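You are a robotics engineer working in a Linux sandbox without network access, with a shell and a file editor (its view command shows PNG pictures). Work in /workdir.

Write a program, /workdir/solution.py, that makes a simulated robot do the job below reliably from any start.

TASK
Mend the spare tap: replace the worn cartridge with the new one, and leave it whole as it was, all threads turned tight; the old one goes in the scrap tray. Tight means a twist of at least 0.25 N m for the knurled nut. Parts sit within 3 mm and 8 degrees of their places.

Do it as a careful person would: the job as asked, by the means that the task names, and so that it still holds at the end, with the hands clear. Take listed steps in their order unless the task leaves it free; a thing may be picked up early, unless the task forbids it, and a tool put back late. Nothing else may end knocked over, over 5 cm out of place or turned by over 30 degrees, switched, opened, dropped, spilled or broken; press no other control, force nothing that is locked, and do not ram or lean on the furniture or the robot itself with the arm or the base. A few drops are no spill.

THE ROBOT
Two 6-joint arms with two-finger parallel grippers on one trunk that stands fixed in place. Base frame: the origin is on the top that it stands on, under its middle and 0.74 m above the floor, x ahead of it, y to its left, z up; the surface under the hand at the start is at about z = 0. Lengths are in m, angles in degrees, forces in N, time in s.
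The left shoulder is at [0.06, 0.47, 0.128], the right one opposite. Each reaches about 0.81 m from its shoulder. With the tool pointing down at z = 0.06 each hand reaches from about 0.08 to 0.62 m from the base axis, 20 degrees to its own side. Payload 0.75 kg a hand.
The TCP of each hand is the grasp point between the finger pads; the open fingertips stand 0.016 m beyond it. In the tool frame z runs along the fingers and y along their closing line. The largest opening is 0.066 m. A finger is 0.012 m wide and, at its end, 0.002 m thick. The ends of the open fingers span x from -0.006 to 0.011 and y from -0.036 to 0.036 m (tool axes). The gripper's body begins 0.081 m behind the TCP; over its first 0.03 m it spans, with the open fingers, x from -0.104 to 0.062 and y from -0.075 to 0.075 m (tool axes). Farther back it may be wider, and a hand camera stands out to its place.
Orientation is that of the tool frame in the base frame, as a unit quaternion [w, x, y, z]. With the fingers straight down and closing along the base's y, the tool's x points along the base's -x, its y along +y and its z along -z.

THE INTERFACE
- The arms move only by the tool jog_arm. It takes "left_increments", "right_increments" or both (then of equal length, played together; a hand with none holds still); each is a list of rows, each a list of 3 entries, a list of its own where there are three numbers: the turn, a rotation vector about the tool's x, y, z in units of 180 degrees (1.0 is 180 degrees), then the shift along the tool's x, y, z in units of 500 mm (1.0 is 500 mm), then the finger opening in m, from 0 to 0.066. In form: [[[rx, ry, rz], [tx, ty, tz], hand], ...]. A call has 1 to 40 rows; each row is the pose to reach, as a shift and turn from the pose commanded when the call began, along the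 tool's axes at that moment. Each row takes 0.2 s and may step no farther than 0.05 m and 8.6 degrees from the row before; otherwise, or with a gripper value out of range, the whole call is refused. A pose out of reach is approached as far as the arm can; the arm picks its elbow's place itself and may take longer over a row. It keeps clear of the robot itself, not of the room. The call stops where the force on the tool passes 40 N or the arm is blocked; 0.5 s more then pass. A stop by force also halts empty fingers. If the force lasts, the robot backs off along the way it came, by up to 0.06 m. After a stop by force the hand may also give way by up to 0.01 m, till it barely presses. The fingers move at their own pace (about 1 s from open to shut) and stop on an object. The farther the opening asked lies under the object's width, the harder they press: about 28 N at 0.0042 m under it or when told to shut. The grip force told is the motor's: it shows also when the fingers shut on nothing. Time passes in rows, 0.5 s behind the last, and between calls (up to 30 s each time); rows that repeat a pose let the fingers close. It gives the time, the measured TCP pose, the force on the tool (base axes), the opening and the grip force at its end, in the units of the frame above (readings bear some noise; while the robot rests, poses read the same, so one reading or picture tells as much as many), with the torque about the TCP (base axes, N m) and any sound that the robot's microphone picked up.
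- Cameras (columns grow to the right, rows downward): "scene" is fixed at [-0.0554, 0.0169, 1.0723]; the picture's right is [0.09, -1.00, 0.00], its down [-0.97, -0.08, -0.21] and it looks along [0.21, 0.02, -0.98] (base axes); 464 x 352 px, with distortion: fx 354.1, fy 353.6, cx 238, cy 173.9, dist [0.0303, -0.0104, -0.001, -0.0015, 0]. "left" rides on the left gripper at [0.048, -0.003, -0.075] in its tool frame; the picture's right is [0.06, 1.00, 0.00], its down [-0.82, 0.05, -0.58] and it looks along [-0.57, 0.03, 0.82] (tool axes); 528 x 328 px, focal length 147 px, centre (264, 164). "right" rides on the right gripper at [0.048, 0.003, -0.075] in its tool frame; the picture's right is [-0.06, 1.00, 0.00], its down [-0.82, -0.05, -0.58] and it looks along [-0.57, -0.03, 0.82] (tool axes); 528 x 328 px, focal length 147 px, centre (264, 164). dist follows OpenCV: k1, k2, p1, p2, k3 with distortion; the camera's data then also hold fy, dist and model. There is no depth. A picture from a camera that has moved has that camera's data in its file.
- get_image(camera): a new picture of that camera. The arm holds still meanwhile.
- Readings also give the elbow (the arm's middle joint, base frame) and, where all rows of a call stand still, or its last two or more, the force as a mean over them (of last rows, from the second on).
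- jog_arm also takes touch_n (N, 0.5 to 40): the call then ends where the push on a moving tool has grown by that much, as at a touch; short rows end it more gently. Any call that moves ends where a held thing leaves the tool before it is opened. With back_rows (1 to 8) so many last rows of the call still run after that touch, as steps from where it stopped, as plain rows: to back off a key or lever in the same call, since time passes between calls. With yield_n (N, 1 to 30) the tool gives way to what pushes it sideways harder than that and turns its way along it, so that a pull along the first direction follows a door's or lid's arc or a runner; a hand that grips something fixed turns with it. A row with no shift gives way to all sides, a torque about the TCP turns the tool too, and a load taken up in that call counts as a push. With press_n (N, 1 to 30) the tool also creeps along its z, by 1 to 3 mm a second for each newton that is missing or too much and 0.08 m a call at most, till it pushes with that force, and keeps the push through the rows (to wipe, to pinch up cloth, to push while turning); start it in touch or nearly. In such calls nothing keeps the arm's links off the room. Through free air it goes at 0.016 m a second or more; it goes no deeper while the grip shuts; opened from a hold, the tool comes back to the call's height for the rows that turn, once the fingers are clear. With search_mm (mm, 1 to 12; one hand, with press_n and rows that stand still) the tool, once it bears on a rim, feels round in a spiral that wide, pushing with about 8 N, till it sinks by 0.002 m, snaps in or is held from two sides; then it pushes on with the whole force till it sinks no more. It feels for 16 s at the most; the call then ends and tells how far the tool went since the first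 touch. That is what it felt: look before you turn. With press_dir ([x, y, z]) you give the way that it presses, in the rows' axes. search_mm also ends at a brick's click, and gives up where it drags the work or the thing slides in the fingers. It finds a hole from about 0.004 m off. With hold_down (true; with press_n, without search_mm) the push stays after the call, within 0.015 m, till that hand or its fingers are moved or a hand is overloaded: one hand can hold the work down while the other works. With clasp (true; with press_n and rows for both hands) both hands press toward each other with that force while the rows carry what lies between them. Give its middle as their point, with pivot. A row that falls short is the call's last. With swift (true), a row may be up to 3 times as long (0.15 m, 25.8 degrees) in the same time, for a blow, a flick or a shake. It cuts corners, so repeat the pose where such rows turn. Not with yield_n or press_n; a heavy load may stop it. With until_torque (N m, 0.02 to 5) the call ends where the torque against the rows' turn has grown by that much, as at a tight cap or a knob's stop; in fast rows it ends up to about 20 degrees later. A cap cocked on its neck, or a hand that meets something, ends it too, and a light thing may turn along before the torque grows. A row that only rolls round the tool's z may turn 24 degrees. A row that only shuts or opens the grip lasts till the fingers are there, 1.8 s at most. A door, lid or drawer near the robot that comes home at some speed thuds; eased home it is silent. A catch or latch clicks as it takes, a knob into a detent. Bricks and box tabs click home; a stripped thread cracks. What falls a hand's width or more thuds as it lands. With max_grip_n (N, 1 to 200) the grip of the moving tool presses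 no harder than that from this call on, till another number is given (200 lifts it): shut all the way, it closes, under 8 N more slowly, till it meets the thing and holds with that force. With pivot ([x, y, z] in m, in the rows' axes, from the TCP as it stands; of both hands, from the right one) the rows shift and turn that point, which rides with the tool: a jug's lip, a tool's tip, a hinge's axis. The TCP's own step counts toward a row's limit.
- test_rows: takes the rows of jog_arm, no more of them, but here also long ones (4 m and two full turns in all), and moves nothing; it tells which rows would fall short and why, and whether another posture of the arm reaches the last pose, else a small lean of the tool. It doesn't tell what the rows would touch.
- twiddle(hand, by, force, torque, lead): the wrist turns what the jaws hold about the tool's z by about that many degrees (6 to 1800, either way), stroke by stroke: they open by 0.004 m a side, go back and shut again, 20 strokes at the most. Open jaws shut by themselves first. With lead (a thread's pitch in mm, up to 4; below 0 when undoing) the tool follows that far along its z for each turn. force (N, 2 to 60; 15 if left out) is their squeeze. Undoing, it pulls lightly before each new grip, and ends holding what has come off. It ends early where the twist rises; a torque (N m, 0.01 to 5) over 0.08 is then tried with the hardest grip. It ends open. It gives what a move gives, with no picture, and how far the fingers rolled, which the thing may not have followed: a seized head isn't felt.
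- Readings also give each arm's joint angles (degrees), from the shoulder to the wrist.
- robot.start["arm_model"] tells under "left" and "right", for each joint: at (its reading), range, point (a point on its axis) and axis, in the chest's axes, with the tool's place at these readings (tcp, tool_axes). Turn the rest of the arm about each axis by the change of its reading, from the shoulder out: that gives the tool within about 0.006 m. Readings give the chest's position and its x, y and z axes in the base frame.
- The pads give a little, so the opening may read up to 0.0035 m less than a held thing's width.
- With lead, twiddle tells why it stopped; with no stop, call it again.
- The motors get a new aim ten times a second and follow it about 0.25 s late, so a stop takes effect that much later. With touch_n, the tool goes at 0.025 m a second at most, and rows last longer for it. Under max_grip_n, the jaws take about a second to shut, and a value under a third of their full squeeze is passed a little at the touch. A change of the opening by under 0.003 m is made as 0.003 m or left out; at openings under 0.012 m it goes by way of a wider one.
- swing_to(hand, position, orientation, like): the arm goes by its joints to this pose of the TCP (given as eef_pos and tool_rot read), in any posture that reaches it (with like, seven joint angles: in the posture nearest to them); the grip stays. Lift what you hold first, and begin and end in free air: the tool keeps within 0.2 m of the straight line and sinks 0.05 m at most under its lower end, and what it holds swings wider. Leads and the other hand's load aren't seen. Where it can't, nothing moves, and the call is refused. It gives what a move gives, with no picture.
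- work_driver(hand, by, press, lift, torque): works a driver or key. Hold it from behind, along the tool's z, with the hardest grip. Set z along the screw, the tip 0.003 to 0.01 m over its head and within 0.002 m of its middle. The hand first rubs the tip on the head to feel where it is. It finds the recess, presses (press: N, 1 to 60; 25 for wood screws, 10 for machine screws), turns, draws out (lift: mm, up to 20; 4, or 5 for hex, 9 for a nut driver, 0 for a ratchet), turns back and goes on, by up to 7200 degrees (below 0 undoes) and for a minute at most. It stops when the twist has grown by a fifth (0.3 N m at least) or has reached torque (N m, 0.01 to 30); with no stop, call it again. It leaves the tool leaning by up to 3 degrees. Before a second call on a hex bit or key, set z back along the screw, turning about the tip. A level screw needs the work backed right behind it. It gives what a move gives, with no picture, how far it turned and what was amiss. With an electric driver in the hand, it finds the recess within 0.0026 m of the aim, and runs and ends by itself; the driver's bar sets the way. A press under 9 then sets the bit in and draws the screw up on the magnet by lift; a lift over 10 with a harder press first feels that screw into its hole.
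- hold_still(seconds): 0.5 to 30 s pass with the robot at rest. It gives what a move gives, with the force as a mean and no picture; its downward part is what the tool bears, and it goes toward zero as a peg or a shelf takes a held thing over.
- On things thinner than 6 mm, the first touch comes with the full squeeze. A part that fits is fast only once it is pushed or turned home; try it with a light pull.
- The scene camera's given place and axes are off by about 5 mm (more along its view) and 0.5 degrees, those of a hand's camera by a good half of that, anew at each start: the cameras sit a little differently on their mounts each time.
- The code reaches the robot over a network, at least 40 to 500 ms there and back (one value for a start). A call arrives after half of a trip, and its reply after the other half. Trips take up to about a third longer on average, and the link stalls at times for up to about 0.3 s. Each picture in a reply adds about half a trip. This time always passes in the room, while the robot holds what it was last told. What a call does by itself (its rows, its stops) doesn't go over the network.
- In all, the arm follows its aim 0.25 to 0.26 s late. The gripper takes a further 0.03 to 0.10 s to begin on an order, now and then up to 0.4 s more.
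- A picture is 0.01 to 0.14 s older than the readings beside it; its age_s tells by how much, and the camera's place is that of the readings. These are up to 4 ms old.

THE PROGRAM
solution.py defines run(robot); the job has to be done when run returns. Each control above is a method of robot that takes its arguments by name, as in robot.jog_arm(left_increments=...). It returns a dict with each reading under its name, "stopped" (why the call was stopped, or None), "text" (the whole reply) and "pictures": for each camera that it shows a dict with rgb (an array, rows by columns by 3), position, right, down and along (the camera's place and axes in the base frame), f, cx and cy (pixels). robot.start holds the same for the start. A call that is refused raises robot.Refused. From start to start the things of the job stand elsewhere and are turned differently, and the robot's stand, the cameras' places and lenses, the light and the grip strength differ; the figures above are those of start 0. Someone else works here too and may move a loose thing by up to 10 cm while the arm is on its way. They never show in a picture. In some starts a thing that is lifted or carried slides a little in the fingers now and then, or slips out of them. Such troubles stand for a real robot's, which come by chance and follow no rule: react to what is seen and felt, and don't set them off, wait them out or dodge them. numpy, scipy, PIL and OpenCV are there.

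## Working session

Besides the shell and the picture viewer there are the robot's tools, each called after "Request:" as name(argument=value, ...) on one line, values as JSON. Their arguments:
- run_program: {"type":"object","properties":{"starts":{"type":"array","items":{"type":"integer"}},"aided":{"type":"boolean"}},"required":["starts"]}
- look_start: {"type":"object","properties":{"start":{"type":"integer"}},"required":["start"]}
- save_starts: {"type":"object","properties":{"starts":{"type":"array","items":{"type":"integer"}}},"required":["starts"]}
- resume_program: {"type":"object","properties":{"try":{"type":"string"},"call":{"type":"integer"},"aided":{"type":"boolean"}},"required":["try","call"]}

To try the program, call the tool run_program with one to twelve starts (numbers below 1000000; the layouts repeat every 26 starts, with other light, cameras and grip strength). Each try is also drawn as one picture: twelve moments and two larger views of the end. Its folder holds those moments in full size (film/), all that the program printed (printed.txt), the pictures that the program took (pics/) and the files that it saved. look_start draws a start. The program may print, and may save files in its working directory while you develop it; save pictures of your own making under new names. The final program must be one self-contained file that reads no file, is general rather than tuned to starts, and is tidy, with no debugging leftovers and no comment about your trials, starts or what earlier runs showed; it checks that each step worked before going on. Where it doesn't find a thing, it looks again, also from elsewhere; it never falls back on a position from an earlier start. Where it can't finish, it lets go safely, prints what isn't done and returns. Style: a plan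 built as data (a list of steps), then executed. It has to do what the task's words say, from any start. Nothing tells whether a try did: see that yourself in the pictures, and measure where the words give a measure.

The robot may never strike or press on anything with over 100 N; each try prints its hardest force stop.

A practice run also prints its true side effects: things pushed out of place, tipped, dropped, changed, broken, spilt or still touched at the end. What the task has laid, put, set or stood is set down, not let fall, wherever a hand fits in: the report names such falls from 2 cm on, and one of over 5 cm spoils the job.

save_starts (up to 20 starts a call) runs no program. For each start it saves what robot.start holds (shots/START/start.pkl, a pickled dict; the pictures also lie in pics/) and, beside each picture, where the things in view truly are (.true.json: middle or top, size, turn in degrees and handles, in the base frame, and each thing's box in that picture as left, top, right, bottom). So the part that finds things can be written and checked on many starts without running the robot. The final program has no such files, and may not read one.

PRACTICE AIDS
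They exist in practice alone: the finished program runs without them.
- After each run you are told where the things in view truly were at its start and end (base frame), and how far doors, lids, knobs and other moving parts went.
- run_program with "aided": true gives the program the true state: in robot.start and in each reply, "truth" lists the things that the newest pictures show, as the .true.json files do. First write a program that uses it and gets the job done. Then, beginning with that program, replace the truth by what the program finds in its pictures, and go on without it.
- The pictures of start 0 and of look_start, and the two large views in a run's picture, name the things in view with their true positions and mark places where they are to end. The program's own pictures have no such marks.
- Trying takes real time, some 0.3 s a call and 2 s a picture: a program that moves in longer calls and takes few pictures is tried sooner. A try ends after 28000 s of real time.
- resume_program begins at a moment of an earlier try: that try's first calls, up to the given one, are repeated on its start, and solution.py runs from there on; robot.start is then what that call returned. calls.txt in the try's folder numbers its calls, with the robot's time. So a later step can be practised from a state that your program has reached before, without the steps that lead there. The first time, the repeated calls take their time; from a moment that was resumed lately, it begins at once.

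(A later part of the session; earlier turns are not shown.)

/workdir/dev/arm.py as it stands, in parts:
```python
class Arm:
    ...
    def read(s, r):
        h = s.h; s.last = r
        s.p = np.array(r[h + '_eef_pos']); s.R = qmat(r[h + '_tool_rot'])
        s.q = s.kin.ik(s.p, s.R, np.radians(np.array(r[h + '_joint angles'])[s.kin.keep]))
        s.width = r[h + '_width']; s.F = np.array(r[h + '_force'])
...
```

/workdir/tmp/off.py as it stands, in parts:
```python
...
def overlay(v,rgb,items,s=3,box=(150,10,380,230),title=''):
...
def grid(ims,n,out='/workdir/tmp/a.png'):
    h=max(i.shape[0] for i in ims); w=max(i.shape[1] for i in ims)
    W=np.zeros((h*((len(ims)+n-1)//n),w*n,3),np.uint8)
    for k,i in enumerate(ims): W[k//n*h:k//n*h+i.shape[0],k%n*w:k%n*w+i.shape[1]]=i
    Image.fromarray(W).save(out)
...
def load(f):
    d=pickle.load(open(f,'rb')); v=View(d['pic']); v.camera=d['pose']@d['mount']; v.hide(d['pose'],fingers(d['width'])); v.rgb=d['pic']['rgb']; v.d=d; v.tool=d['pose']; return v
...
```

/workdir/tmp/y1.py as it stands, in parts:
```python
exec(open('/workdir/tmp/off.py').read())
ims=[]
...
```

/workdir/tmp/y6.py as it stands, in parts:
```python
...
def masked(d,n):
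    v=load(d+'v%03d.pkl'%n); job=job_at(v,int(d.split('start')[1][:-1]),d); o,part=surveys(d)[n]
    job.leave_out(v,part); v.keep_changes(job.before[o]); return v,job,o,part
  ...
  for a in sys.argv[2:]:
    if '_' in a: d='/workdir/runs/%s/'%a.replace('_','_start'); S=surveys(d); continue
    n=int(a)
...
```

```bash
cd /workdir && export OMP_NUM_THREADS=1 OPENBLAS_NUM_THREADS=1; ./lg 037_start115 washer 476 503 | cut -c1-130; ./lg 037_start114 washer 622 640 | cut -c1-130; cat > tmp/y7.py <<'E'
# y7 run_start n ...: the middle of the pictures, enlarged
exec(open('/workdir/tmp/off.py').read())
ims=[]
for a in sys.argv[1:]:
    if '_' in a: d='/workdir/runs/%s/'%a.replace('_','_start'); continue
    v=load(d+'v%03d.pkl'%int(a)); ims.append(overlay(v,v.rgb,[],3,(194,40,334,190),a))
grid(ims,4)
E
ls runs/037_start114/v6[0-7]*; python3 tmp/y7.py 037_114 640 644 651 671 749 037_115 476 479
```

```text
 #476 look washer [424, -354, 2] y-94.0 t0
 likely thrust washer 1 spots 0.0s: 0.98 [425.2 -356.5 2.4] t1
 < find_loose 0.98 [425.2 -356.5 2.4] t1
 > pick thrust washer
 > choose thrust washer
 < choose (Grasp(stage=0, yaw=0, pitch=0), 0)
 #477 642s r [427.5 -353.6 124.6] yaw -0.1 lean [-0.0 0.3] F [0.2, 1.1, 0.5] Tz -0.02 w 52.9 g 0.0
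 #478 644s r [424.1 -356.1 50.6] yaw 0.5 lean [0.2 -0.0] F [1.4, 0.6, 1.6] Tz -0.03 w 52.9 g 0.0
 #479 look washer [424, -354, 2] y-94.0 t0
 fit_loose 0.92 [424.9 -354.4 -0.7] yaw 0.5 lean [0.5 -0.4]
 > take right thrust washer
 #480 645s r [426.7 -356.8 40.3] yaw 0.2 lean [0.1 0.1] F [0.2, 0.6, 2.5] Tz 0.01 w 52.9 g 0.1
 #481 646s r [427.6 -356.5 32.5] yaw 0.1 lean [0.1 0.1] F [0.5, 0.2, 1.9] Tz 0.01 w 52.9 g 0.0
 #482 647s r [426.7 -355.5 29.8] yaw -0.0 lean [-0.1 -0.2] F [0.7, 0.0, 1.5] Tz 0.02 w 52.9 g 0.1
 #483 648s r [427.2 -355.5 26.5] yaw 0.0 lean [-0.0 -0.4] F [-0.4, 1.1, 1.4] Tz 0.01 w 52.9 g 0.1
 #484 649s r [426.7 -352.6 23.4] yaw -0.0 lean [-0.8 -0.6] F [-0.6, -0.1, 1.5] Tz 0.0 w 52.9 g 0.1
 #485 650s r [426.5 -353.2 21.5] yaw 0.1 lean [-0.7 -0.7] F [0.1, 0.1, 1.8] Tz -0.03 w 52.9 g 0.1
 #486 651s r [427.4 -353.5 17.7] yaw -0.0 lean [-0.6 -0.7] F [0.5, 1.2, 2.7] Tz -0.04 w 52.9 g 0.1
 #487 652s r [427.2 -353.7 16.7] yaw -0.2 lean [-0.2 -0.6] F [0.4, 0.3, 5.4] Tz -0.05 w 52.9 g 0.0
 #488 653s r [427.1 -353.6 16.6] yaw -0.1 lean [-0.0 -0.6] F [-0.4, 0.0, 12.3] Tz -0.07 w 52.9 g 0.1
 #489 654s r [427.1 -353.6 16.6] yaw -0.1 lean [-0.0 -0.6] F [-2.2, 0.3, 11.5] Tz -0.06 w 52.9 g 0.0
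 #490 655s r [427.1 -353.6 16.6] yaw -0.1 lean [-0.0 -0.6] F [-1.1, 2.0, 8.3] Tz -0.06 w 52.9 g 0.2
 #491 656s r [426.3 -354.5 16.6] yaw 0.3 lean [-0.0 -0.8] F [-1.8, 0.0, 0.6] Tz -0.01 w 52.9 g 0.1
 #492 658s r [426.1 -355.5 16.4] yaw 0.1 lean [0.1 -0.9] F [0.4, 0.3, 0.8] Tz 0.06 w 0.0 g 17.6
 #493 659s r [425.6 -349.4 16.6] yaw 0.6 lean [-0.2 -0.6] F [0.3, 3.4, 4.3] Tz 0.01 w 52.1 g 0.0
 #494 660s r [424.0 -356.8 16.7] yaw -0.1 lean [0.2 -1.6] F [-0.9, -0.5, -1.6] Tz -0.03 w 52.7 g 0.0
 #495 661s r [423.3 -353.7 20.3] yaw -0.1 lean [0.6 -2.3] F [0.2, 1.0, -2.3] Tz -0.02 w 52.7 g 0.1
 #496 662s r [423.9 -351.1 25.3] yaw -0.2 lean [0.6 -2.5] F [0.0, -0.4, -3.6] Tz 0.02 w 52.7 g 0.0
 #497 663s r [425.1 -349.1 32.4] yaw -0.2 lean [0.7 -2.5] F [0.6, 0.5, -2.4] Tz 0.01 w 52.7 g 0.1
 #498 664s r [425.8 -348.6 40.2] yaw -0.1 lean [0.6 -2.4] F [0.1, 0.2, -2.8] Tz 0.0 w 52.7 g 0.1
 #499 666s r [425.5 -349.0 66.2] yaw 0.5 lean [-0.0 -0.8] F [1.2, 0.1, -2.8] Tz 0.01 w 52.7 g 0.1
!! put on the thrust washer: the fingers did not get the thrust washer
 > obtain right thrust washer
 > fetch right thrust washer
 > survey thrust washer
 #500 668s r [358.1 -300.2 285.7] yaw 0.5 lean [0.3 -0.5] F [0.6, 0.0, -1.5] Tz -0.01 w 65.6 g 0.1
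 #501 669s r [358.5 -300.0 273.3] yaw 0.1 lean [0.5 -0.5] F [2.7, 1.3, 1.7] Tz 0.0 w 65.6 g 0.1
 #502 look washer [494, -326, 2] y-94.0 t0
 < survey (0.34, -0.3) at 502
 likely thrust washer 16 spots 0.1s: 0.44 [245.8 -281.7 9.0] t0; 0.29 [472.9 -316.0 -0.9] t0; 0.27 [285.2 -261.5 -1.0] t0; 0.25 [2
 > survey thrust washer
 #503 671s r [304.2 -300.2 279.9] yaw -0.5 lean [-0.1 -14.0] F [4.3, 2.0, 1.2] Tz -0.01 w 65.6 g 0.0
 #622 908s r [117.7 -86.5 237.2] yaw -0.6 lean [0.7 0.1] F [0.6, 3.9, 1.4] Tz -0.04 w 66.1 g 0.0
 #623 910s r [120.3 -89.9 130.2] yaw 0.4 lean [-1.4 0.2] F [-0.1, -0.1, 2.3] Tz 0.02 w 66.1 g 0.1
 #624 look
 likely thrust washer 1 spots 0.0s: 0.99 [120.2 -88.3 -2.4] t0
 < find_loose 0.99 [120.2 -88.3 -2.4] t0
 > pick thrust washer
 > choose thrust washer
 < choose (Grasp(stage=0, yaw=-15, pitch=0), 0)
 #625 912s r [122.2 -91.7 125.7] yaw -14.6 lean [0.2 -0.0] F [-0.1, -4.2, -2.0] Tz 0.02 w 53.1 g 0.0
 #626 913s r [122.8 -85.0 49.8] yaw -15.2 lean [-0.3 -0.3] F [1.0, 1.8, 1.2] Tz -0.04 w 53.1 g 0.1
 #627 look
 fit_loose 0.81 [120.0 -89.2 -3.7] yaw 0.7 lean [0.2 -0.1]
 > take right thrust washer
 #628 914s r [122.5 -88.1 39.1] yaw -15.2 lean [-0.3 -0.3] F [-0.8, 1.1, 1.5] Tz -0.01 w 53.1 g 0.0
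 #629 915s r [121.5 -88.9 32.7] yaw -15.3 lean [0.3 0.1] F [-0.3, 1.5, 1.7] Tz -0.01 w 53.1 g 0.1
 #630 916s r [121.2 -88.1 29.6] yaw -15.3 lean [0.3 0.1] F [0.3, -0.1, 2.6] Tz -0.05 w 53.1 g 0.1
 #631 917s r [120.4 -88.6 26.0] yaw -15.1 lean [0.5 0.1] F [0.0, -0.4, 0.7] Tz -0.01 w 53.1 g 0.1
 #632 918s r [120.4 -89.0 23.5] yaw -15.1 lean [0.6 0.1] F [-0.2, 1.4, 1.1] Tz 0.0 w 53.1 g 0.1
 #633 918s r [120.5 -88.5 19.4] yaw -15.1 lean [0.7 0.1] F [0.5, 0.3, 0.7] Tz -0.01 w 53.1 g 0.0
 #634 919s r [120.3 -88.5 17.0] yaw -15.1 lean [0.5 -0.0] F [-0.7, 0.1, 2.0] Tz -0.04 w 53.1 g 0.1
 #635 920s r [120.3 -87.8 15.6] yaw -14.9 lean [0.3 -0.0] F [0.1, -2.3, 12.5] Tz -0.03 w 52.2 g 0.0
 #636 921s r [120.3 -87.9 15.6] yaw -14.9 lean [0.3 -0.0] F [-0.8, -2.0, 10.6] Tz 0.01 w 52.5 g 0.0
 #637 922s r [120.3 -88.0 15.6] yaw -14.9 lean [0.3 -0.0] F [-0.6, -0.2, 5.6] Tz 0.02 w 52.8 g 0.0
 #638 923s r [120.2 -88.2 15.7] yaw -14.9 lean [0.3 -0.0] F [-0.3, 1.7, 3.0] Tz 0.0 w 53.1 g 0.0
 #639 924s r [120.4 -89.6 15.8] yaw -14.8 lean [0.8 0.0] F [1.1, 1.2, 2.1] Tz 0.0 w 32.5 g 33.2
 #640 look
 fit_held 0.82 [0.7 0.0 17.3] yaw 135.4 lean [-165.9 67.8]
runs/037_start114/v601.pkl
runs/037_start114/v616.pkl
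runs/037_start114/v621.pkl
runs/037_start114/v624.pkl
runs/037_start114/v627.pkl
runs/037_start114/v640.pkl
runs/037_start114/v644.pkl
runs/037_start114/v651.pkl
runs/037_start114/v671.pkl
runs/037_start114/v674.pkl
runs/037_start114/v677.pkl
```

View /workdir/tmp/a.png

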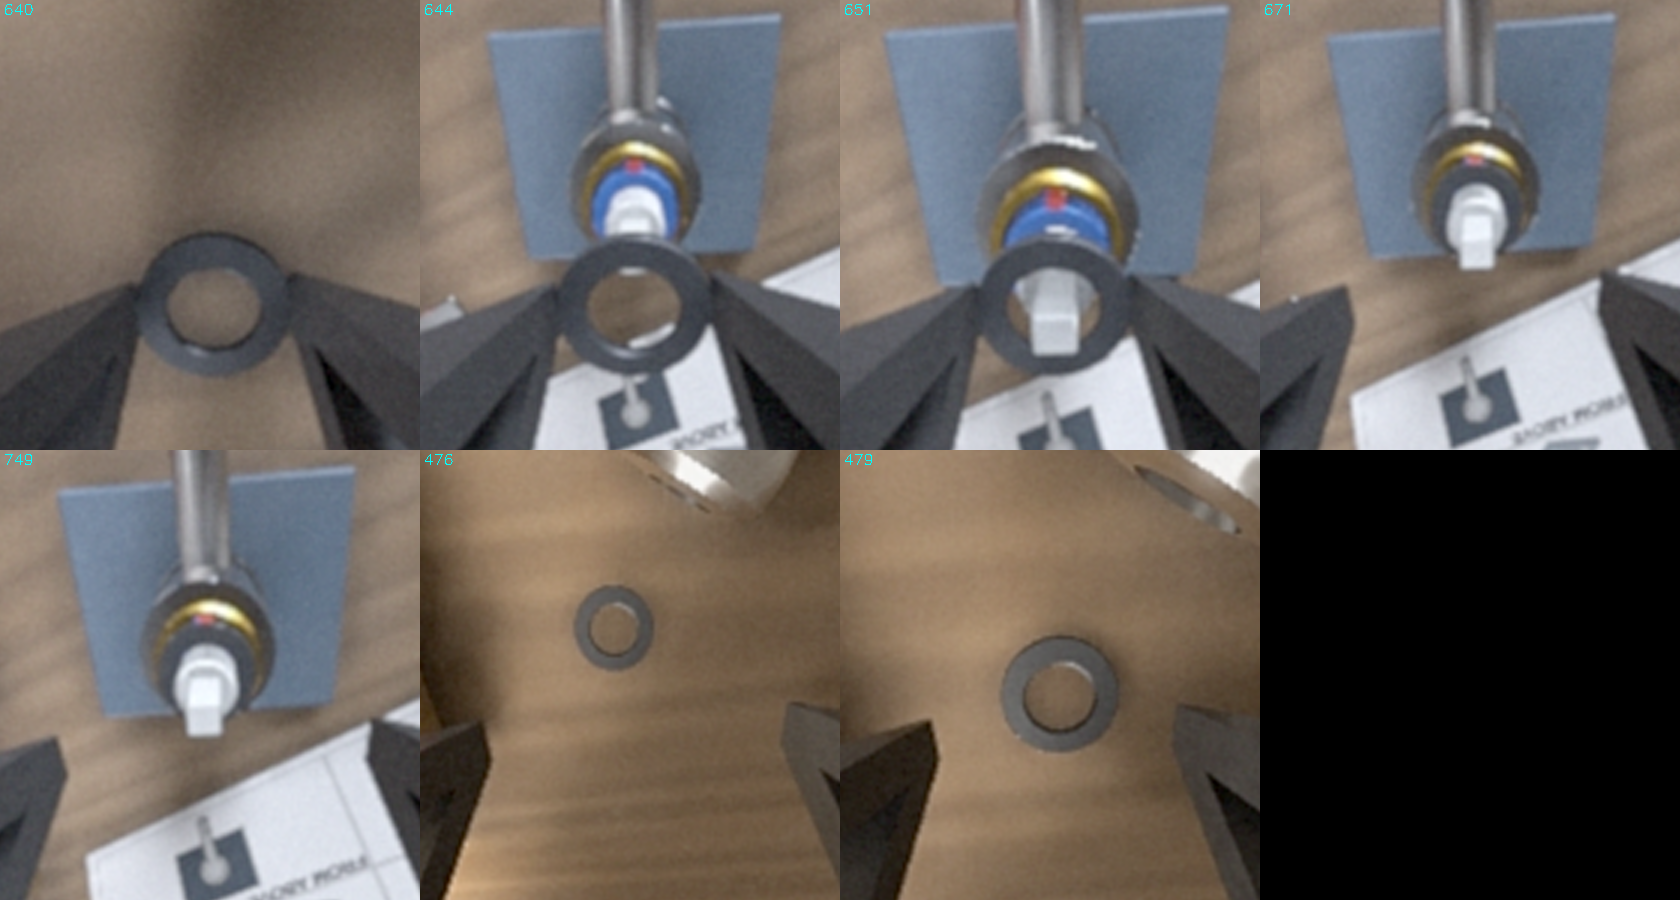

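```bash
cd /workdir; ls; wc -l src/*.py; cat src/a_head.py src/b_models.py
```

```text
__pycache__
build.sh
dev
ed.py
ev
lg
lv
pics
runs
shots
solution.py
src
src_v020
src_v030
src_v033
src_v034
src_v035
src_v036
start0
tmp
  107 src/a_head.py
  156 src/b_models.py
  375 src/c_vision.py
  229 src/d_arm.py
   88 src/e_grasps.py
  717 src/f_job.py
 1672 total
"""Mends the spare tap: takes it apart, scraps the worn cartridge, fits the new one, rebuilds it.

Lengths are in m and angles in degrees. Poses are 4 x 4 matrices in the base frame. Each thing
is located by fitting a model of its edges to a picture from the hand that works on it.
"""
import copy
import math
from collections import namedtuple

import cv2
import numpy as np
from scipy.spatial.transform import Rotation


class Trouble(Exception):
    """A step did not work."""


class Slip(Trouble):
    """A part has left the fingers, at about this place."""

    def __init__(self, part, place):
        super().__init__(f'the {part.name} has left the fingers')
        self.part, self.place = part, place


# ---------------------------------------------------------------- poses

UP = np.array([0., 0., 1.])


def unit(vector):
    return vector / max(np.linalg.norm(vector), 1e-9)


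def pose(rotation=None, position=(0, 0, 0)):
    matrix = np.eye(4)
    matrix[:3, :3] = np.eye(3) if rotation is None else rotation
    matrix[:3, 3] = position
    return matrix


def shift(x=0., y=0., z=0.):
    return pose(None, (x, y, z))


def turn(vector, about=(0, 0, 0)):
    """The turn by a rotation vector (degrees) about a point."""
    rotation = Rotation.from_rotvec(np.radians(vector)).as_matrix()
    return pose(rotation, np.asarray(about) - rotation @ about)


def inverse(matrix):
    return pose(matrix[:3, :3].T, -matrix[:3, :3].T @ matrix[:3, 3])


def carried(matrix, points):
    return np.asarray(points) @ matrix[:3, :3].T + matrix[:3, 3]


def turn_of(matrix):
    return np.degrees(Rotation.from_matrix(matrix[:3, :3]).as_rotvec())


def between(first, last, share):
    way, roll = (last - first)[:3, 3], turn_of(last @ inverse(first))
    return shift(*way * share) @ turn(roll * share, first[:3, 3]) @ first


def yaw_of(matrix):
    return math.degrees(math.atan2(matrix[1, 0] - matrix[0, 1], matrix[0, 0] + matrix[1, 1]))


def tilt_of(matrix):
    return math.degrees(math.atan2(math.hypot(*matrix[:2, 2]), matrix[2, 2]))


def lean_of(matrix):
    """The rotation vector that would stand a pose upright."""
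    return unit(np.cross(matrix[:3, 2], UP)) * tilt_of(matrix)


def standing(position, yaw=0.):
    return shift(*position) @ turn(UP * yaw)


def raised(place, height):
    return shift(z=height - place[2, 3]) @ place


def pointing_down(yaw=0., pitch=0.):
    """The tool's turn: fingers down, hand camera behind, fingers swung ahead by pitch."""
    return turn(UP * yaw) @ turn([0, 180 - pitch, 0])


def apart(first, second):
    """The level distance of two poses."""
    return np.linalg.norm((first - second)[:2, 3])


def heading(vector):
    return math.degrees(math.atan2(vector[1], vector[0]))


def wrapped(angle):
    return (angle + 180) % 360 - 180

# ---------------------------------------------------------------- models
# A thing's frame lies under its axis, at its foot; spout, lever and rib point along -x.
# A contrast weighs the picture's planes, inside less outside; its last entry tells if the sign counts.
# An edge without a line is its solid's outline. Its sight bounds the sine of the elevation it is seen from.

ANY, BLUE, GREY, PAPER = (3, 3, 3, 5, 0), (5, 0, 0, 0, 1), (3, 0, 0, -4, 1), (4, 0, 0, 2, 1)
RED, GOLD, DARK = (0, 5, -3, 0, 1), (0, 0, 5, 0, 1), (0, 0, 0, -5, 1)
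ABOVE, BELOW, BENEATH, BESIDE = (.15, 1), (-1, -.15), (-1, -.9), (-.6, .6)

Edge = namedtuple('Edge', 'contrast line sight', defaults=(None, (-1, 1)))
Solid = namedtuple('Solid', 'name corners edges', defaults=((),))
Grip = namedtuple('Grip', 'height width')
Part = namedtuple('Part', 'name solids rests seat height grip waist entry slack keyed', defaults=(False,))


def circle(radius, height):
    angles = np.linspace(0, 2 * np.pi, 49)
    return np.column_stack([radius * np.cos(angles), radius * np.sin(angles), np.full(49, height)])


def rim(contrast, radius, height, sight=ABOVE):
    return Edge(contrast, circle(radius, height), sight)


def cylinder(radius, foot, top):
    return np.vstack([circle(radius, foot), circle(radius, top)])


def box(xs, ys, zs):
    return np.array([[x, y, z] for x in xs for y in ys for z in zs], float)


def corners_of(solids):
    return np.vstack([solid.corners for solid in solids])


def placed(place, solids):
    return [Solid(name, carried(place, corners),
                  [edge if edge.line is None else edge._replace(line=carried(place, edge.line)) for edge in edges])
            for name, corners, edges in solids]


def only(solids, *names):
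    """The solids of other names keep no edges: they merely hide what lies behind them."""
    return [solid if solid.name in names else Solid(solid.name, solid.corners) for solid in solids]


PAD = np.array([.0025, 0, .009])  # the point of the tool that is to lie on a gripped part's axis
TIPS = .017


def fingers(opening):
    """The two fingers, in the tool frame."""
    edge = np.array([[.015, .0177, -.02], [.0076, .0021, .016], [.0076, .0003, .016],
                     [-.002, .0003, .016], [-.0162, .004, -.025]]) + [0, opening / 2, 0]
    root = box((-.023, .02), (opening / 2 + .008, opening / 2 + .03), (-.045,))
    return [Solid('finger', np.vstack([edge, root]) * [1, side, 1], [Edge(GREY, edge * [1, side, 1])])
            for side in (-1, 1)]


def blades(opening):
    """Points that outline the fingers, in the tool frame."""
    levels = (.016, .004, .002), (-.002, .009, .01), (-.02, .016, .018), (-.045, .021, .03)
    return np.vstack([box(np.linspace(-half, half, 3) + .002, np.outer([-1, 1], np.add(opening / 2, [0, flare])).flat, [z])
                      for z, half, flare in levels])


# Points that outline the gripper's rail, its camera and bracket, and the wrist.
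HAND = np.vstack([box(np.linspace(-.04, .045, 7), np.linspace(-.075, .075, 11), (-.08, -.11)),
                  box(np.linspace(-.104, .064, 12), np.linspace(-.03, .03, 5), (-.08, -.11)),
                  cylinder(.05, -.15, -.19)[::2]])


def cartridge(foot=0., tint=ANY):
    """As much of a cartridge as stands above foot."""
    pieces = [(.034, 'cartridge', cylinder(.015, foot, .034), tint),
              (.034, 'rib', box((-.017, -.015), (-.002, .002), (max(foot, .012), .034)), RED),
              (.054, 'cartridge', cylinder(.0095, max(foot, .034), .054), ANY),
              (.074, 'cartridge', box((-.0047, .0047), (-.0047, .0047), (max(foot, .054), .074)), ANY)]
    return [Solid(name, corners, [Edge(contrast)]) for top, name, corners, contrast in pieces if top > foot]


STANDING, LYING, PROPPED, INVERTED = (turn((0, tilt, 0)) for tilt in (0, 90, 135, 180))
SIDEWAYS = [turn((0, -8, 0)) @ turn((tilt, 0, 0)) for tilt in (90, -90)]
SOCKET = box((-.0047, .0047), (-.0047, .0047), [0])[[0, 1, 3, 2, 0]]

# rests: how it can lie on the table; seat: the height of its foot on the tap; grip: the height over its foot at which
# the fingers take it for the tap, and its width there; waist: the same for standing it up again;
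# entry: how far over its seat it meets the narrowest fit; slack: how far over it it counts as home.
WORN = Part('worn cartridge', cartridge(), [STANDING, LYING], .107, .074, Grip(.046, .0185), Grip(.047, .0185), .026, .007)
NEW = WORN._replace(name='new cartridge', solids=cartridge(0, BLUE), grip=Grip(.065, .009), keyed=True)
WASHER = Part('thrust washer', [Solid('washer', cylinder(.0165, 0, .004), [Edge(ANY), rim(ANY, .0105, .004)])],
              [STANDING], .141, .004, Grip(.0035, .033), Grip(.002, .033), .02, .005)
NUT = Part('knurled nut',
           [Solid('nut', cylinder(.0227, 0, .025), [Edge(GOLD), rim(ANY, .0105, .025), rim(ANY, .0198, 0, BELOW),
                                                    rim(ANY, .0105, .023, BENEATH)])],
           [STANDING, LYING, INVERTED], .123, .025, Grip(.01, .047), Grip(.0125, .047), .022, .003)
LOOSE_NUT = NUT._replace(seat=.1285, entry=.0165)
RING = Part('limiter ring', [Solid('ring', cylinder(.0144, 0, .008), [Edge(RED), rim(ANY, .0102, .008)])],
            [STANDING], .148, .008, Grip(.008, .028), Grip(.004, .028), .013, .004)
DOME = Part('dome cover',
            [Solid('dome', np.vstack([cylinder(.026, 0, .042), circle(.0213, .047)]),
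                   [Edge(ANY), rim(ANY, .026, .042), rim(ANY, .0213, .047), rim(ANY, .011, .047),
                    rim(ANY, .026, 0, BELOW), rim(ANY, .0238, 0, BELOW), rim(ANY, .011, .045, BENEATH)])],
            [STANDING, LYING, PROPPED, INVERTED], .115, .047, Grip(.021, .053), Grip(.023, .053), .033, .006)
HANDLE = Part('mixer handle',
              [Solid('handle', cylinder(.019, 0, .022),
                     [Edge(ANY, None, BESIDE), rim(ANY, .019, 0, BELOW), Edge(DARK, SOCKET, BELOW)]),
               Solid('handle', box((-.08, -.018), (-.008, .008), (.017, .0205)), [Edge(ANY)]),
               Solid('handle', cylinder(.019, .018, .024), [rim(ANY, .0187, .0222), rim(ANY, .0174, .024)])],
              [STANDING, INVERTED, *SIDEWAYS], .166, .024, Grip(.0095, .038), Grip(.006, .038), .0155, .003, True)
STACK = [WASHER, NUT, RING, DOME, HANDLE]
PARTS = {part.name: part for part in [WORN, NEW] + STACK}
DROOP = turn([0, -3, 0])
PITCH = .0015

BODY = [Solid('plate', box((-.06, .06), (-.075, .075), (0, .0195)), [Edge(BLUE)]),
        Solid('body', cylinder(.0312, .0195, .024), [Edge(ANY)]),
        Solid('spout', box((-.119, -.02), (-.013, .013), (.06, .09))),
        Solid('body', cylinder(.026, .09, .115), [rim(ANY, .026, .115)])]
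NECK = Solid('body', cylinder(.0195, .115, .133), [Edge(GOLD), rim(ANY, .0163, .133)])

# The leaflet's frame lies in the middle of its foot line; its sloping card is made up of strips.
LEAFLET = [Solid('leaflet', carried(turn((0, -55, 0)), box((x, x + .018), (-.21, .21), [0]))) for x in np.arange(0, .32, .018)]
CARD = np.array([[.09, -.21, .13], [0, -.21, .003], [0, .21, .003], [.09, .21, .13]])
LEAFLET[-1] = LEAFLET[-1]._replace(edges=[Edge(PAPER, CARD)])
TRUNK = [Solid('trunk', cylinder(.045, 0, .07)), Solid('trunk', cylinder(.025, .07, .3))]


def middle_of(part, place):
    return carried(place, UP * part.height / 2)


def laid(part, turned, spot):
    """The part turned so, with its middle over a spot and its lowest point as high as that spot."""
    x, y, _ = middle_of(part, turned)
    return shift(*spot - np.array([x, y, carried(turned, corners_of(part.solids))[:, 2].min()])) @ turned


def tap_model(mounted):
    """What shows of the tap with these parts on it, from the bottom up."""
    def seated(part, solids=None):
        return placed(shift(z=part.seat), solids or part.solids)

    if not mounted:
        return BODY + [NECK]
    if DOME in mounted:
        top = seated(HANDLE, placed(DROOP, HANDLE.solids)) if HANDLE in mounted else seated(NEW, cartridge(.054))
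        return BODY[:3] + seated(DOME) + top
    solids = BODY + (seated(mounted[2]) if mounted[2:] else
                     [NECK._replace(edges=NECK.edges[:1])] + seated(NEW, cartridge(.026)[:2]))
    top = mounted[-1]
    if top in (WASHER, RING):
        solids = solids + seated(top)
    return solids + seated(NEW, cartridge(top.seat + top.height - NEW.seat if mounted[1:] else .034))
```

```bash
cd /workdir; cat src/c_vision.py
```

```text
# ---------------------------------------------------------------- pictures

Fit = namedtuple('Fit', 'support pose')
UNSEEN = .2  # what a hidden edge counts for
CHANGE = .07, .06, .05, .04  # more than grain makes of each plane
CELL = .003
TABLE = np.stack(np.meshgrid(np.arange(-.03, .55, CELL), np.arange(-.6, .6, CELL), [0], indexing='ij'), -1)[:, :, 0]
MIDDLE = (TABLE[..., 0] > 0) & (TABLE[..., 0] < .4) & (abs(TABLE[..., 1]) < .45)


def ranked(fits):
    return sorted(fits, key=lambda fit: -fit.support)


def best(fits):
    return ranked(fits)[0]


def alike(difference):
    """Whether two colours differ by no more than grain and shade do."""
    return ((difference > [-.13, -.07, -.047]) & (difference < [.12, .09, .06])).all(-1)


def cells_of(points):
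    return np.rint((points - TABLE[0, 0])[:, :2] / CELL).astype(np.int32)


class View:
    """A picture as planes of coolness, redness, yellowness and light, and its camera's pose."""

    def __init__(self, picture):
        red, green, blue = cv2.split(cv2.GaussianBlur(picture['rgb'].astype(np.float32), (0, 0), .6))
        self.planes = np.dstack([(blue - red) / (blue + red + 12), (red - green) / (red + green + 12),
                                 (green - blue) / (green + blue + 12), np.sqrt((red + green + blue) / 765)])
        axes = np.column_stack([picture['right'], picture['down'], picture['along']])
        self.camera = pose(Rotation.from_matrix(axes).as_matrix(), picture['position'])
        self.focal = picture['f']
        self.middle = np.array([picture['cx'], picture['cy']]) - .5
        self.hidden = np.zeros(red.shape, np.uint8)

    def project(self, place, points):
        """Pixels and depths of points that are given in the frame place."""
        local = carried(inverse(self.camera) @ place, points)
        depth = np.maximum(local[..., 2:], .004)
        return self.focal * local[..., :2] / depth + self.middle, depth

    def sample(self, pixels):
        flat = pixels.reshape(-1, pixels.shape[-2], 2).astype(np.float32)
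        values = cv2.remap(self.planes, flat[..., 0], flat[..., 1], cv2.INTER_LINEAR, borderMode=cv2.BORDER_REPLICATE)
        return values.reshape(pixels.shape[:-1] + (4,))

    def visible(self, pixels, hidden):
        height, width = hidden.shape
        shown = (pixels > 2).all(-1) & (pixels < [width - 3, height - 3]).all(-1)
        column, row = np.rint(pixels[shown]).astype(int).T
        shown[shown] = hidden[row, column] == 0
        return shown

    def hide(self, place, solids, hidden=None):
        """Leaves what lies behind these solids out of the fits to come."""
        hidden = self.hidden if hidden is None else hidden
        for solid in solids:
            hull = cv2.convexHull(np.rint(self.project(place, solid.corners)[0]).astype(np.int32))
            cv2.fillConvexPoly(hidden, hull, 1)
            cv2.polylines(hidden, [hull], True, 1, 2)

    def keep_changes(self, before):
        """Leaves out all that shows as it did in an earlier picture from about the same place."""
        light = [(view.planes[..., 3] * 255).astype(np.uint8) for view in (self, before)]
        flow = cv2.DISOpticalFlow_create(cv2.DISOpticalFlow_PRESET_FAST).calc(*light, None)
        old = before.sample(np.dstack(np.indices(self.hidden.shape)[::-1]) + flow)
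        old[..., 3] *= np.median(self.planes[..., 3] / (old[..., 3] + 1e-6))
        near = np.ones((3, 3), np.uint8)
        beyond = np.maximum(self.planes - cv2.dilate(old, near), cv2.erode(old, near) - self.planes)
        density = cv2.blur((beyond > CHANGE).any(-1).astype(np.float32), (7, 7))
        self.hidden |= before.hidden | (cv2.dilate(density, near) < .17)

    def edges(self, place, solids, gap=2.):
        """Points on the edges that the model turns to the camera: position, pixel, outward normal, contrast and share."""
        hidden = np.zeros_like(self.hidden)
        found = [(np.zeros((0, 3)), np.zeros((0, 2)), np.zeros((0, 2)), np.zeros((0, 5)), np.zeros(0))]
        eye = carried(inverse(place), self.camera[:3, 3])
        for solid in solids[::-1 if eye[2] > 0 else 1]:
            elevation = unit(eye - solid.corners.mean(0))[2]
            for contrast, line, (low, high) in solid.edges:
                if not low <= elevation <= high:
                    continue
                if line is None:
                    hull = cv2.convexHull(self.project(place, solid.corners)[0].astype(np.float32), returnPoints=False)
                    line = solid.corners[np.r_[hull[:, 0], hull[0]]]
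                start, depth = self.project(place, line)
                run = np.diff(start, axis=0)
                length = np.linalg.norm(run, axis=1) + 1e-9
                passed = np.r_[0, np.cumsum(length)]
                along = np.arange(gap / 2, min(passed[-1], 4000), gap)
                side = np.searchsorted(passed, along) - 1
                share = ((along - passed[side]) / length[side])[:, None]
                pixels = start[side] + run[side] * share
                share = share * depth[side] / (share * depth[side] + (1 - share) * depth[side + 1])
                points = line[side] * (1 - share) + line[side + 1] * share
                sense = np.sign(cv2.contourArea(start.astype(np.float32), oriented=True))
                normals = run[side][:, ::-1] * [sense, -sense] / length[side, None]
                shown = self.visible(pixels, hidden)
                count = shown.sum()
                found.append((points[shown], pixels[shown], normals[shown], np.tile(contrast, (count, 1)),
                              np.full(count, 1 / max(count, 8))))
            self.hide(place, [solid], hidden)
        return [np.concatenate(column) for column in zip(*found)]

    def strength(self, pixels, normals, contrast):
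        """How much the picture looks like the wanted edge at these pixels."""
        step = (self.sample(pixels - .8 * normals) - self.sample(pixels + .8 * normals)) * contrast[..., :4]
        return np.where(contrast[..., 4], step.sum(-1), np.linalg.norm(step, axis=-1))

    def nearest_edge(self, pixels, normals, contrast, reach):
        """The distance along each normal to the likeliest edge, and that edge's weight."""
        steps = np.arange(-reach - .5, reach + .51, .25)
        values = self.strength(pixels[:, None] + normals[:, None] * steps[:, None], normals[:, None], contrast[:, None])
        middle = values[:, 2:-2]
        peaks = (middle >= values[:, 1:-3]) & (middle > values[:, 3:-1]) & (middle > 0)
        best = np.argmax(peaks * middle * np.exp(-.5 * (steps[2:-2] / reach) ** 2), 1)
        rows = np.arange(len(best))
        before, top, behind = (values[rows, best + k] for k in (0, 2, 4))
        finer = np.clip(.25 * (before - behind) / np.minimum(before - 2 * top + behind, -1e-6), -.3, .3)
        return steps[best + 2] + finer, peaks[rows, best] * np.clip(top / .4, 0, 1) ** 2

    def slide(self, place, solids, reach):
        """Slides the model level by up to reach: its best score and pose."""
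        points, _, normals, contrast, _ = self.edges(place, solids, 3.)
        if len(points) < 12:
            return Fit(0., place)
        few = slice(None, None, 1 + len(points) // 120)
        points, normals, contrast = carried(place, points[few]), normals[few], contrast[few]
        stride = self.project(np.eye(4), points)[1].mean() / self.focal
        span = np.arange(-round(reach / stride), round(reach / stride) + 1) * stride
        moves = np.stack(np.meshgrid(span, span, [0]), -1).reshape(-1, 1, 3)
        pixels = self.project(np.eye(4), points + moves)[0]
        values = np.clip(self.strength(pixels, normals, contrast) / .6, -.3, 1)
        scores = np.where(self.visible(pixels, self.hidden), values, UNSEEN).mean(1)
        return Fit(scores.max(), shift(*moves[np.argmax(scores), 0]) @ place)

    def fit(self, place, solids, spread, pivot, expected=None, reaches=(3, 2, 1.5, 1.5), evenly=False):
        """Fits a pose to the edges; spread is how far it may shift and turn (about pivot) from expected.

        Its support is the share that shows of the edges in sight; or, evenly, of each edge whether hidden or not.
        """
        def moved(change):
            return shift(*change[:3]) @ turn(change[3:], pivot) @ expected

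        expected = place if expected is None else expected
        spread = np.asarray(spread, float)
        offset = place @ inverse(expected)
        change = np.r_[carried(offset, pivot) - pivot, turn_of(offset)]
        for reach in reaches:
            points, pixels, normals, contrast, shares = self.edges(moved(change), solids)
            shown = self.visible(pixels, self.hidden)
            if shown.sum() < 12:
                return Fit(0., expected)
            points, pixels, normals, contrast = points[shown], pixels[shown], normals[shown], contrast[shown]
            misses, weights = self.nearest_edge(pixels, normals, contrast, reach)
            slopes = np.column_stack([((self.project(moved(change + nudge), points)[0] - pixels) * normals).sum(1)
                                      for nudge in np.diag(spread) / 1000]) * 1000
            step = np.zeros(6)
            for softness in (1., .6, .4, .3, .3):
                trust = weights / (1 + ((misses - slopes @ step) / (reach * softness)) ** 2)
                step = np.linalg.solve(slopes.T @ (slopes * trust[:, None]) + np.eye(6),
                                       slopes.T @ (trust * misses) - change / spread)
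            change = change + step * spread
        agreeing = np.full(len(shown), UNSEEN)
        agreeing[shown] = np.sqrt(weights) * (abs(misses - slopes @ step) < .8)
        return Fit(np.average(agreeing, weights=shares if evenly else shown), moved(change))

    def tints(self, points):
        """The colours that show at those of the points which are in sight."""
        pixels = self.project(np.eye(4), points)[0]
        return self.sample(pixels)[self.visible(pixels, self.hidden), :3]

    def from_above(self, height):
        """The picture laid on a level plane over the table, each plane less the wood's; and where it shows."""
        pixels, depth = self.project(shift(z=height), TABLE)
        shown = self.visible(pixels, self.hidden) & (depth[..., 0] > .02)
        planes = self.sample(pixels)
        warm = shown & (planes[..., 0] < -.1) & (planes[..., 1] < .25)
        if not warm.any():
            raise Trouble('the table does not show')
        return planes - np.median(planes[warm], 0), shown

    def wood(self):
        """The cells of the table that show bare."""
        planes, shown = self.from_above(0)
        coolness, _, _, light = np.moveaxis(self.sample(self.project(np.eye(4), TABLE)[0]), -1, 0)
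        sunlit = (light > .9) & (coolness < -.04)
        return shown & (alike(cv2.GaussianBlur(planes, (0, 0), 1.5)[..., :3]) | sunlit)

    def patch(self, tint, size, height, yaws):
        """The rectangle on the table that stands out most by its tint: its score and pose."""
        planes, shown = self.from_above(height)
        colour = np.clip(planes @ tint[:4] + tint[4], 0, 1) * shown
        fits = []
        for yaw in yaws:
            means = []
            for kernel in footprint(size, yaw), footprint(np.add(size, .04), yaw) - footprint(size, yaw):
                seen = cv2.filter2D(shown.astype(float), -1, kernel, borderType=cv2.BORDER_CONSTANT)
                means.append(cv2.filter2D(colour, -1, kernel, borderType=cv2.BORDER_CONSTANT)
                             / np.maximum(seen, .9 * kernel.sum()))
            scores = (means[0] - means[1]) * MIDDLE
            fits.append(Fit(scores.max(), standing(TABLE[np.unravel_index(np.argmax(scores), scores.shape)], yaw)))
        return best(fits)


def shadow(points):
    """The cells of the table under these points and between them."""
    return cv2.fillConvexPoly(np.zeros(TABLE.shape[:2], np.uint8), cv2.convexHull(cells_of(points)[:, ::-1].copy()), 1)


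def grown(heights, margin):
    size = 2 * round(abs(margin) / CELL) + 1
    return (cv2.dilate if margin > 0 else cv2.erode)(heights, cv2.getStructuringElement(cv2.MORPH_ELLIPSE, (size, size)))


class Relief:
    """How high things stand on the table. What is neither known nor bare is taken to be no higher than a basket."""
    MARGINS = .015, .006, 0, -.009

    def __init__(self, things, bare):
        known = np.zeros(bare.shape, np.float32)
        known[:, [0, -1]] = known[-1] = 1
        for place, solids in things:
            for solid in placed(place, solids):
                known = np.maximum(known, shadow(solid.corners) * np.float32(solid.corners[:, 2].max()))
        self.room = cv2.distanceTransform((bare & (known == 0)).astype(np.uint8), cv2.DIST_L2, 5) * CELL
        feared = np.maximum(known, np.float32(.08) * ~bare)
        self.maps = [(grown(known, margin / 3) - .007, grown(feared, margin) - .003) for margin in self.MARGINS]

    def tightness(self, *outlines):
        """How many of the margins are not kept by the points of the fingers and those of the rest of the arm."""
        cells = [tuple(np.clip(cells_of(points), 0, np.subtract(TABLE.shape[:2], 1)).T) for points in outlines]
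        return sum(any((heights[under] > points[:, 2]).any() for heights, under, points in zip(maps, cells, outlines))
                   for maps in self.maps)


def footprint(size, yaw=0.):
    """A turned rectangle as a mask with the table's grid."""
    span = np.arange(-44, 45) * CELL
    local = carried(turn(-UP * yaw), np.stack(np.meshgrid(span, span, [0], indexing='ij'), -1)[:, :, 0])
    return (abs(local[..., :2]) <= np.divide(size, 2)).all(-1).astype(float)


def fit_tap(view, guess, mounted, reach, yaws=(0,), rise=.004):
    """Fits the tap: first its plate, then its top, whose offset from the plate tells its lean."""
    model = tap_model(mounted)
    plate, top = only(model, 'plate'), only(model[:3]) + model[3:]
    place = best(view.slide(guess @ turn(UP * yaw), plate, reach) for yaw in yaws).pose
    place = view.fit(place, plate, [.01, .01, rise / 4, .3, .3, 5], place[:3, 3], reaches=(4, 3, 2)).pose
    fits = []
    for start in place, shift(z=-rise) @ place, shift(z=rise) @ place:
        aside = (view.slide(start, top, min(reach, .016)).pose - start)[:3, 3]
        leaning = turn(np.degrees(np.cross(UP, aside) / .14), start[:3, 3]) @ start
        fits.append(view.fit(leaning, model, [.01, .01, rise / 4, 4, 4, 4], carried(place, UP * .14)))
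    return best(fits)


def fit_leaflet(view, tap):
    """Fits the leaflet, which stands behind the tap."""
    card = LEAFLET[-1:]
    starts = [view.slide(standing(tap[:3, 3] + [x, y, 0], yaw), card, .028)
              for x in (.1, .15, .2) for y in np.arange(-.15, .16, .05) for yaw in range(-21, 22, 3)]
    return best(view.fit(place, card, [.01, .01, .002, 1, 1, 3], place[:3, 3], reaches=(4, 3, 2, 1.5))
                for _, place in ranked(starts)[:4])


def along_sight(view, place, rise):
    """The pose that is higher by rise and shows at the same place of the picture."""
    sight = view.camera[:3, 3] - place[:3, 3]
    return shift(*sight * rise / sight[2]) @ place


def ribless(part):
    return [solid for solid in part.solids if solid.name != 'rib']


def fit_part(view, place, part, tilt=3.):
    """Fits a part that is about at place."""
    support, place = view.fit(place, ribless(part), [.003, .003, .002, tilt, tilt, 5], middle_of(part, place), evenly=True)
    if part.name == NUT.name and tilt_of(place) < 45:  # its top is even, its hollow side is not
        face = np.array([circle(radius, NUT.height) for radius in np.arange(.014, .0201, .001)])
        light = view.sample(view.project(place, face)[0])[..., 3]
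        support -= np.clip(np.median(np.ptp(light, axis=0)) / light.mean() - .06, 0, .1) * 2
    return Fit(support, place)


def fit_loose(view, guess, part, reach):
    """Fits a part that rests as guessed, but may be off by reach and by some millimetres in height."""
    starts = [view.slide(along_sight(view, guess, rise), ribless(part), reach) for rise in np.arange(-.006, .007, .003)]
    return best(fit_part(view, place, part, 1.5) for _, place in ranked(starts)[:4])


def fit_hanging(view, seat, part):
    """Fits a part that has fallen on to the tap."""
    tilts = [np.eye(4)] + [turn(carried(turn(UP * yaw), (tilt, 0, 0))) for yaw in range(0, 360, 45)
                           for tilt in ((14, 30) if part.height < .01 else (12,))]
    rises = np.arange(0, max(part.entry + .006, .175 - part.seat - part.height), .004)
    starts = [view.slide(seat @ shift(z=rise) @ tilt @ turn(UP * yaw), ribless(part), .005)
              for rise in rises for tilt in tilts for yaw in range(0, 360 if part is HANDLE else 1, 90)]
    return best(fit_part(view, place, part, 4) for _, place in ranked(starts)[:6])


def likely_poses(view, spots, part, reach):
    """The poses, the likeliest first, in which a part may have come to rest within reach of one of these spots."""
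    extent = np.linalg.norm(corners_of(part.solids) - UP * part.height / 2, axis=1).max()
    turns = round(extent * view.focal / view.camera[2, 3])
    fits = []
    for rest in part.rests:
        yaws = [0] if abs(rest[2, 2]) > .99 and part is not HANDLE else np.arange(turns) * 360 / turns
        starts = [ranked(view.slide(laid(part, turn(UP * yaw) @ rest, spot), ribless(part), reach) for yaw in yaws)
                  for spot in spots]
        for _, place in ranked(fit for turned in starts for fit in turned[:4])[:4 + len(spots) // 3]:
            fits.append(best(fit_part(view, along_sight(view, place, rise), part) for rise in (-.005, 0, .005)))
    marks = [[0, 0, 0], [0, 0, .04], [-.06 * (part is HANDLE), 0, 0]]
    distinct = []
    for fit in ranked(fits):
        if all(abs(carried(fit.pose, marks) - carried(other.pose, marks)).max() > .01 for other in distinct):
            distinct.append(fit)
    return distinct


def fit_held(view, tool, hold, part, fresh):
    """Fits the pose of a part in the fingers, which centre it along their closing line.

    A fresh hold may be off across the fingers; later the part can only have slid down or swung.
    """
    def fitted(changes, spread):
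        starts = [view.slide(change @ hold, part.solids, 0) for change in changes]
        return best(view.fit(place, part.solids, spread + [4 if part.keyed else .01], PAD, reaches=(2, 1.5, 1.5))
                    for _, place in ranked(starts)[:4])

    view = copy.copy(view)
    view.camera = inverse(tool) @ view.camera
    if fresh:
        depths = np.arange(-.006, .0061, .002) if part is NEW else [0]
        return fitted([shift(x, 0, z) for x in np.arange(-.005, .0051, .001) for z in depths],
                      [.001, .0003, .001 if part is NEW else .0002, .3, 2 if part is NEW else .3])
    firm = fitted([np.eye(4)], [.0005, .0003, .0002, .3, .3])
    overlap = TIPS - carried(hold, corners_of(part.solids))[:, 2].min()
    moved = fitted([shift(*-slid * tool[2, :3]) @ turn((0, swing, 0), PAD)
                    for slid in np.arange(0, np.clip(overlap, .001, .025), .0015) for swing in range(-16, 17, 4)],
                   [.0003, .0003, .001, .3, 1.5])
    return moved if moved.support > firm.support + .12 else firm


def has_washer(view, place):
    """Whether the dark grey washer lies at place: a cartridge's top is blue or beige."""
    coolness, _, yellowness, light = view.sample(view.project(place, circle(.0135, WASHER.height))[0]).T
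    return np.mean((abs(coolness + .02) < .12) & (abs(yellowness - .01) < .06) & (light < .58)) > .38


def lever_is_right(view, place):
    """Whether a handle's lever points as at place, and not a quarter or half turn off."""
    lever = HANDLE._replace(solids=HANDLE.solids[1:2])
    right, *wrong = (fit_part(view, place @ turn(UP * yaw) @ DROOP, lever).support for yaw in range(0, 360, 90))
    return right > max(wrong)


def rib_of(view, place):
    """How red the rib of a cartridge at place shows, and the cartridge's pose by it."""
    rib = np.array([[-.0165, y, z] for y in (-.001, .001) for z in np.arange(.016, .033, .002)])
    facing = heading((place - view.camera)[:3, 3])
    poses = [standing(place[:3, 3], facing + yaw) for yaw in range(-70, 71)]
    red = view.sample(np.array([view.project(option, rib)[0] for option in poses]))[..., 1].mean(1)
    red = red - np.median(red)
    weights = np.clip(red - red.max() / 2, 0, None)
    return Fit(red.max(), poses[round(np.average(np.arange(len(poses)), weights=weights + 1e-9))])
```

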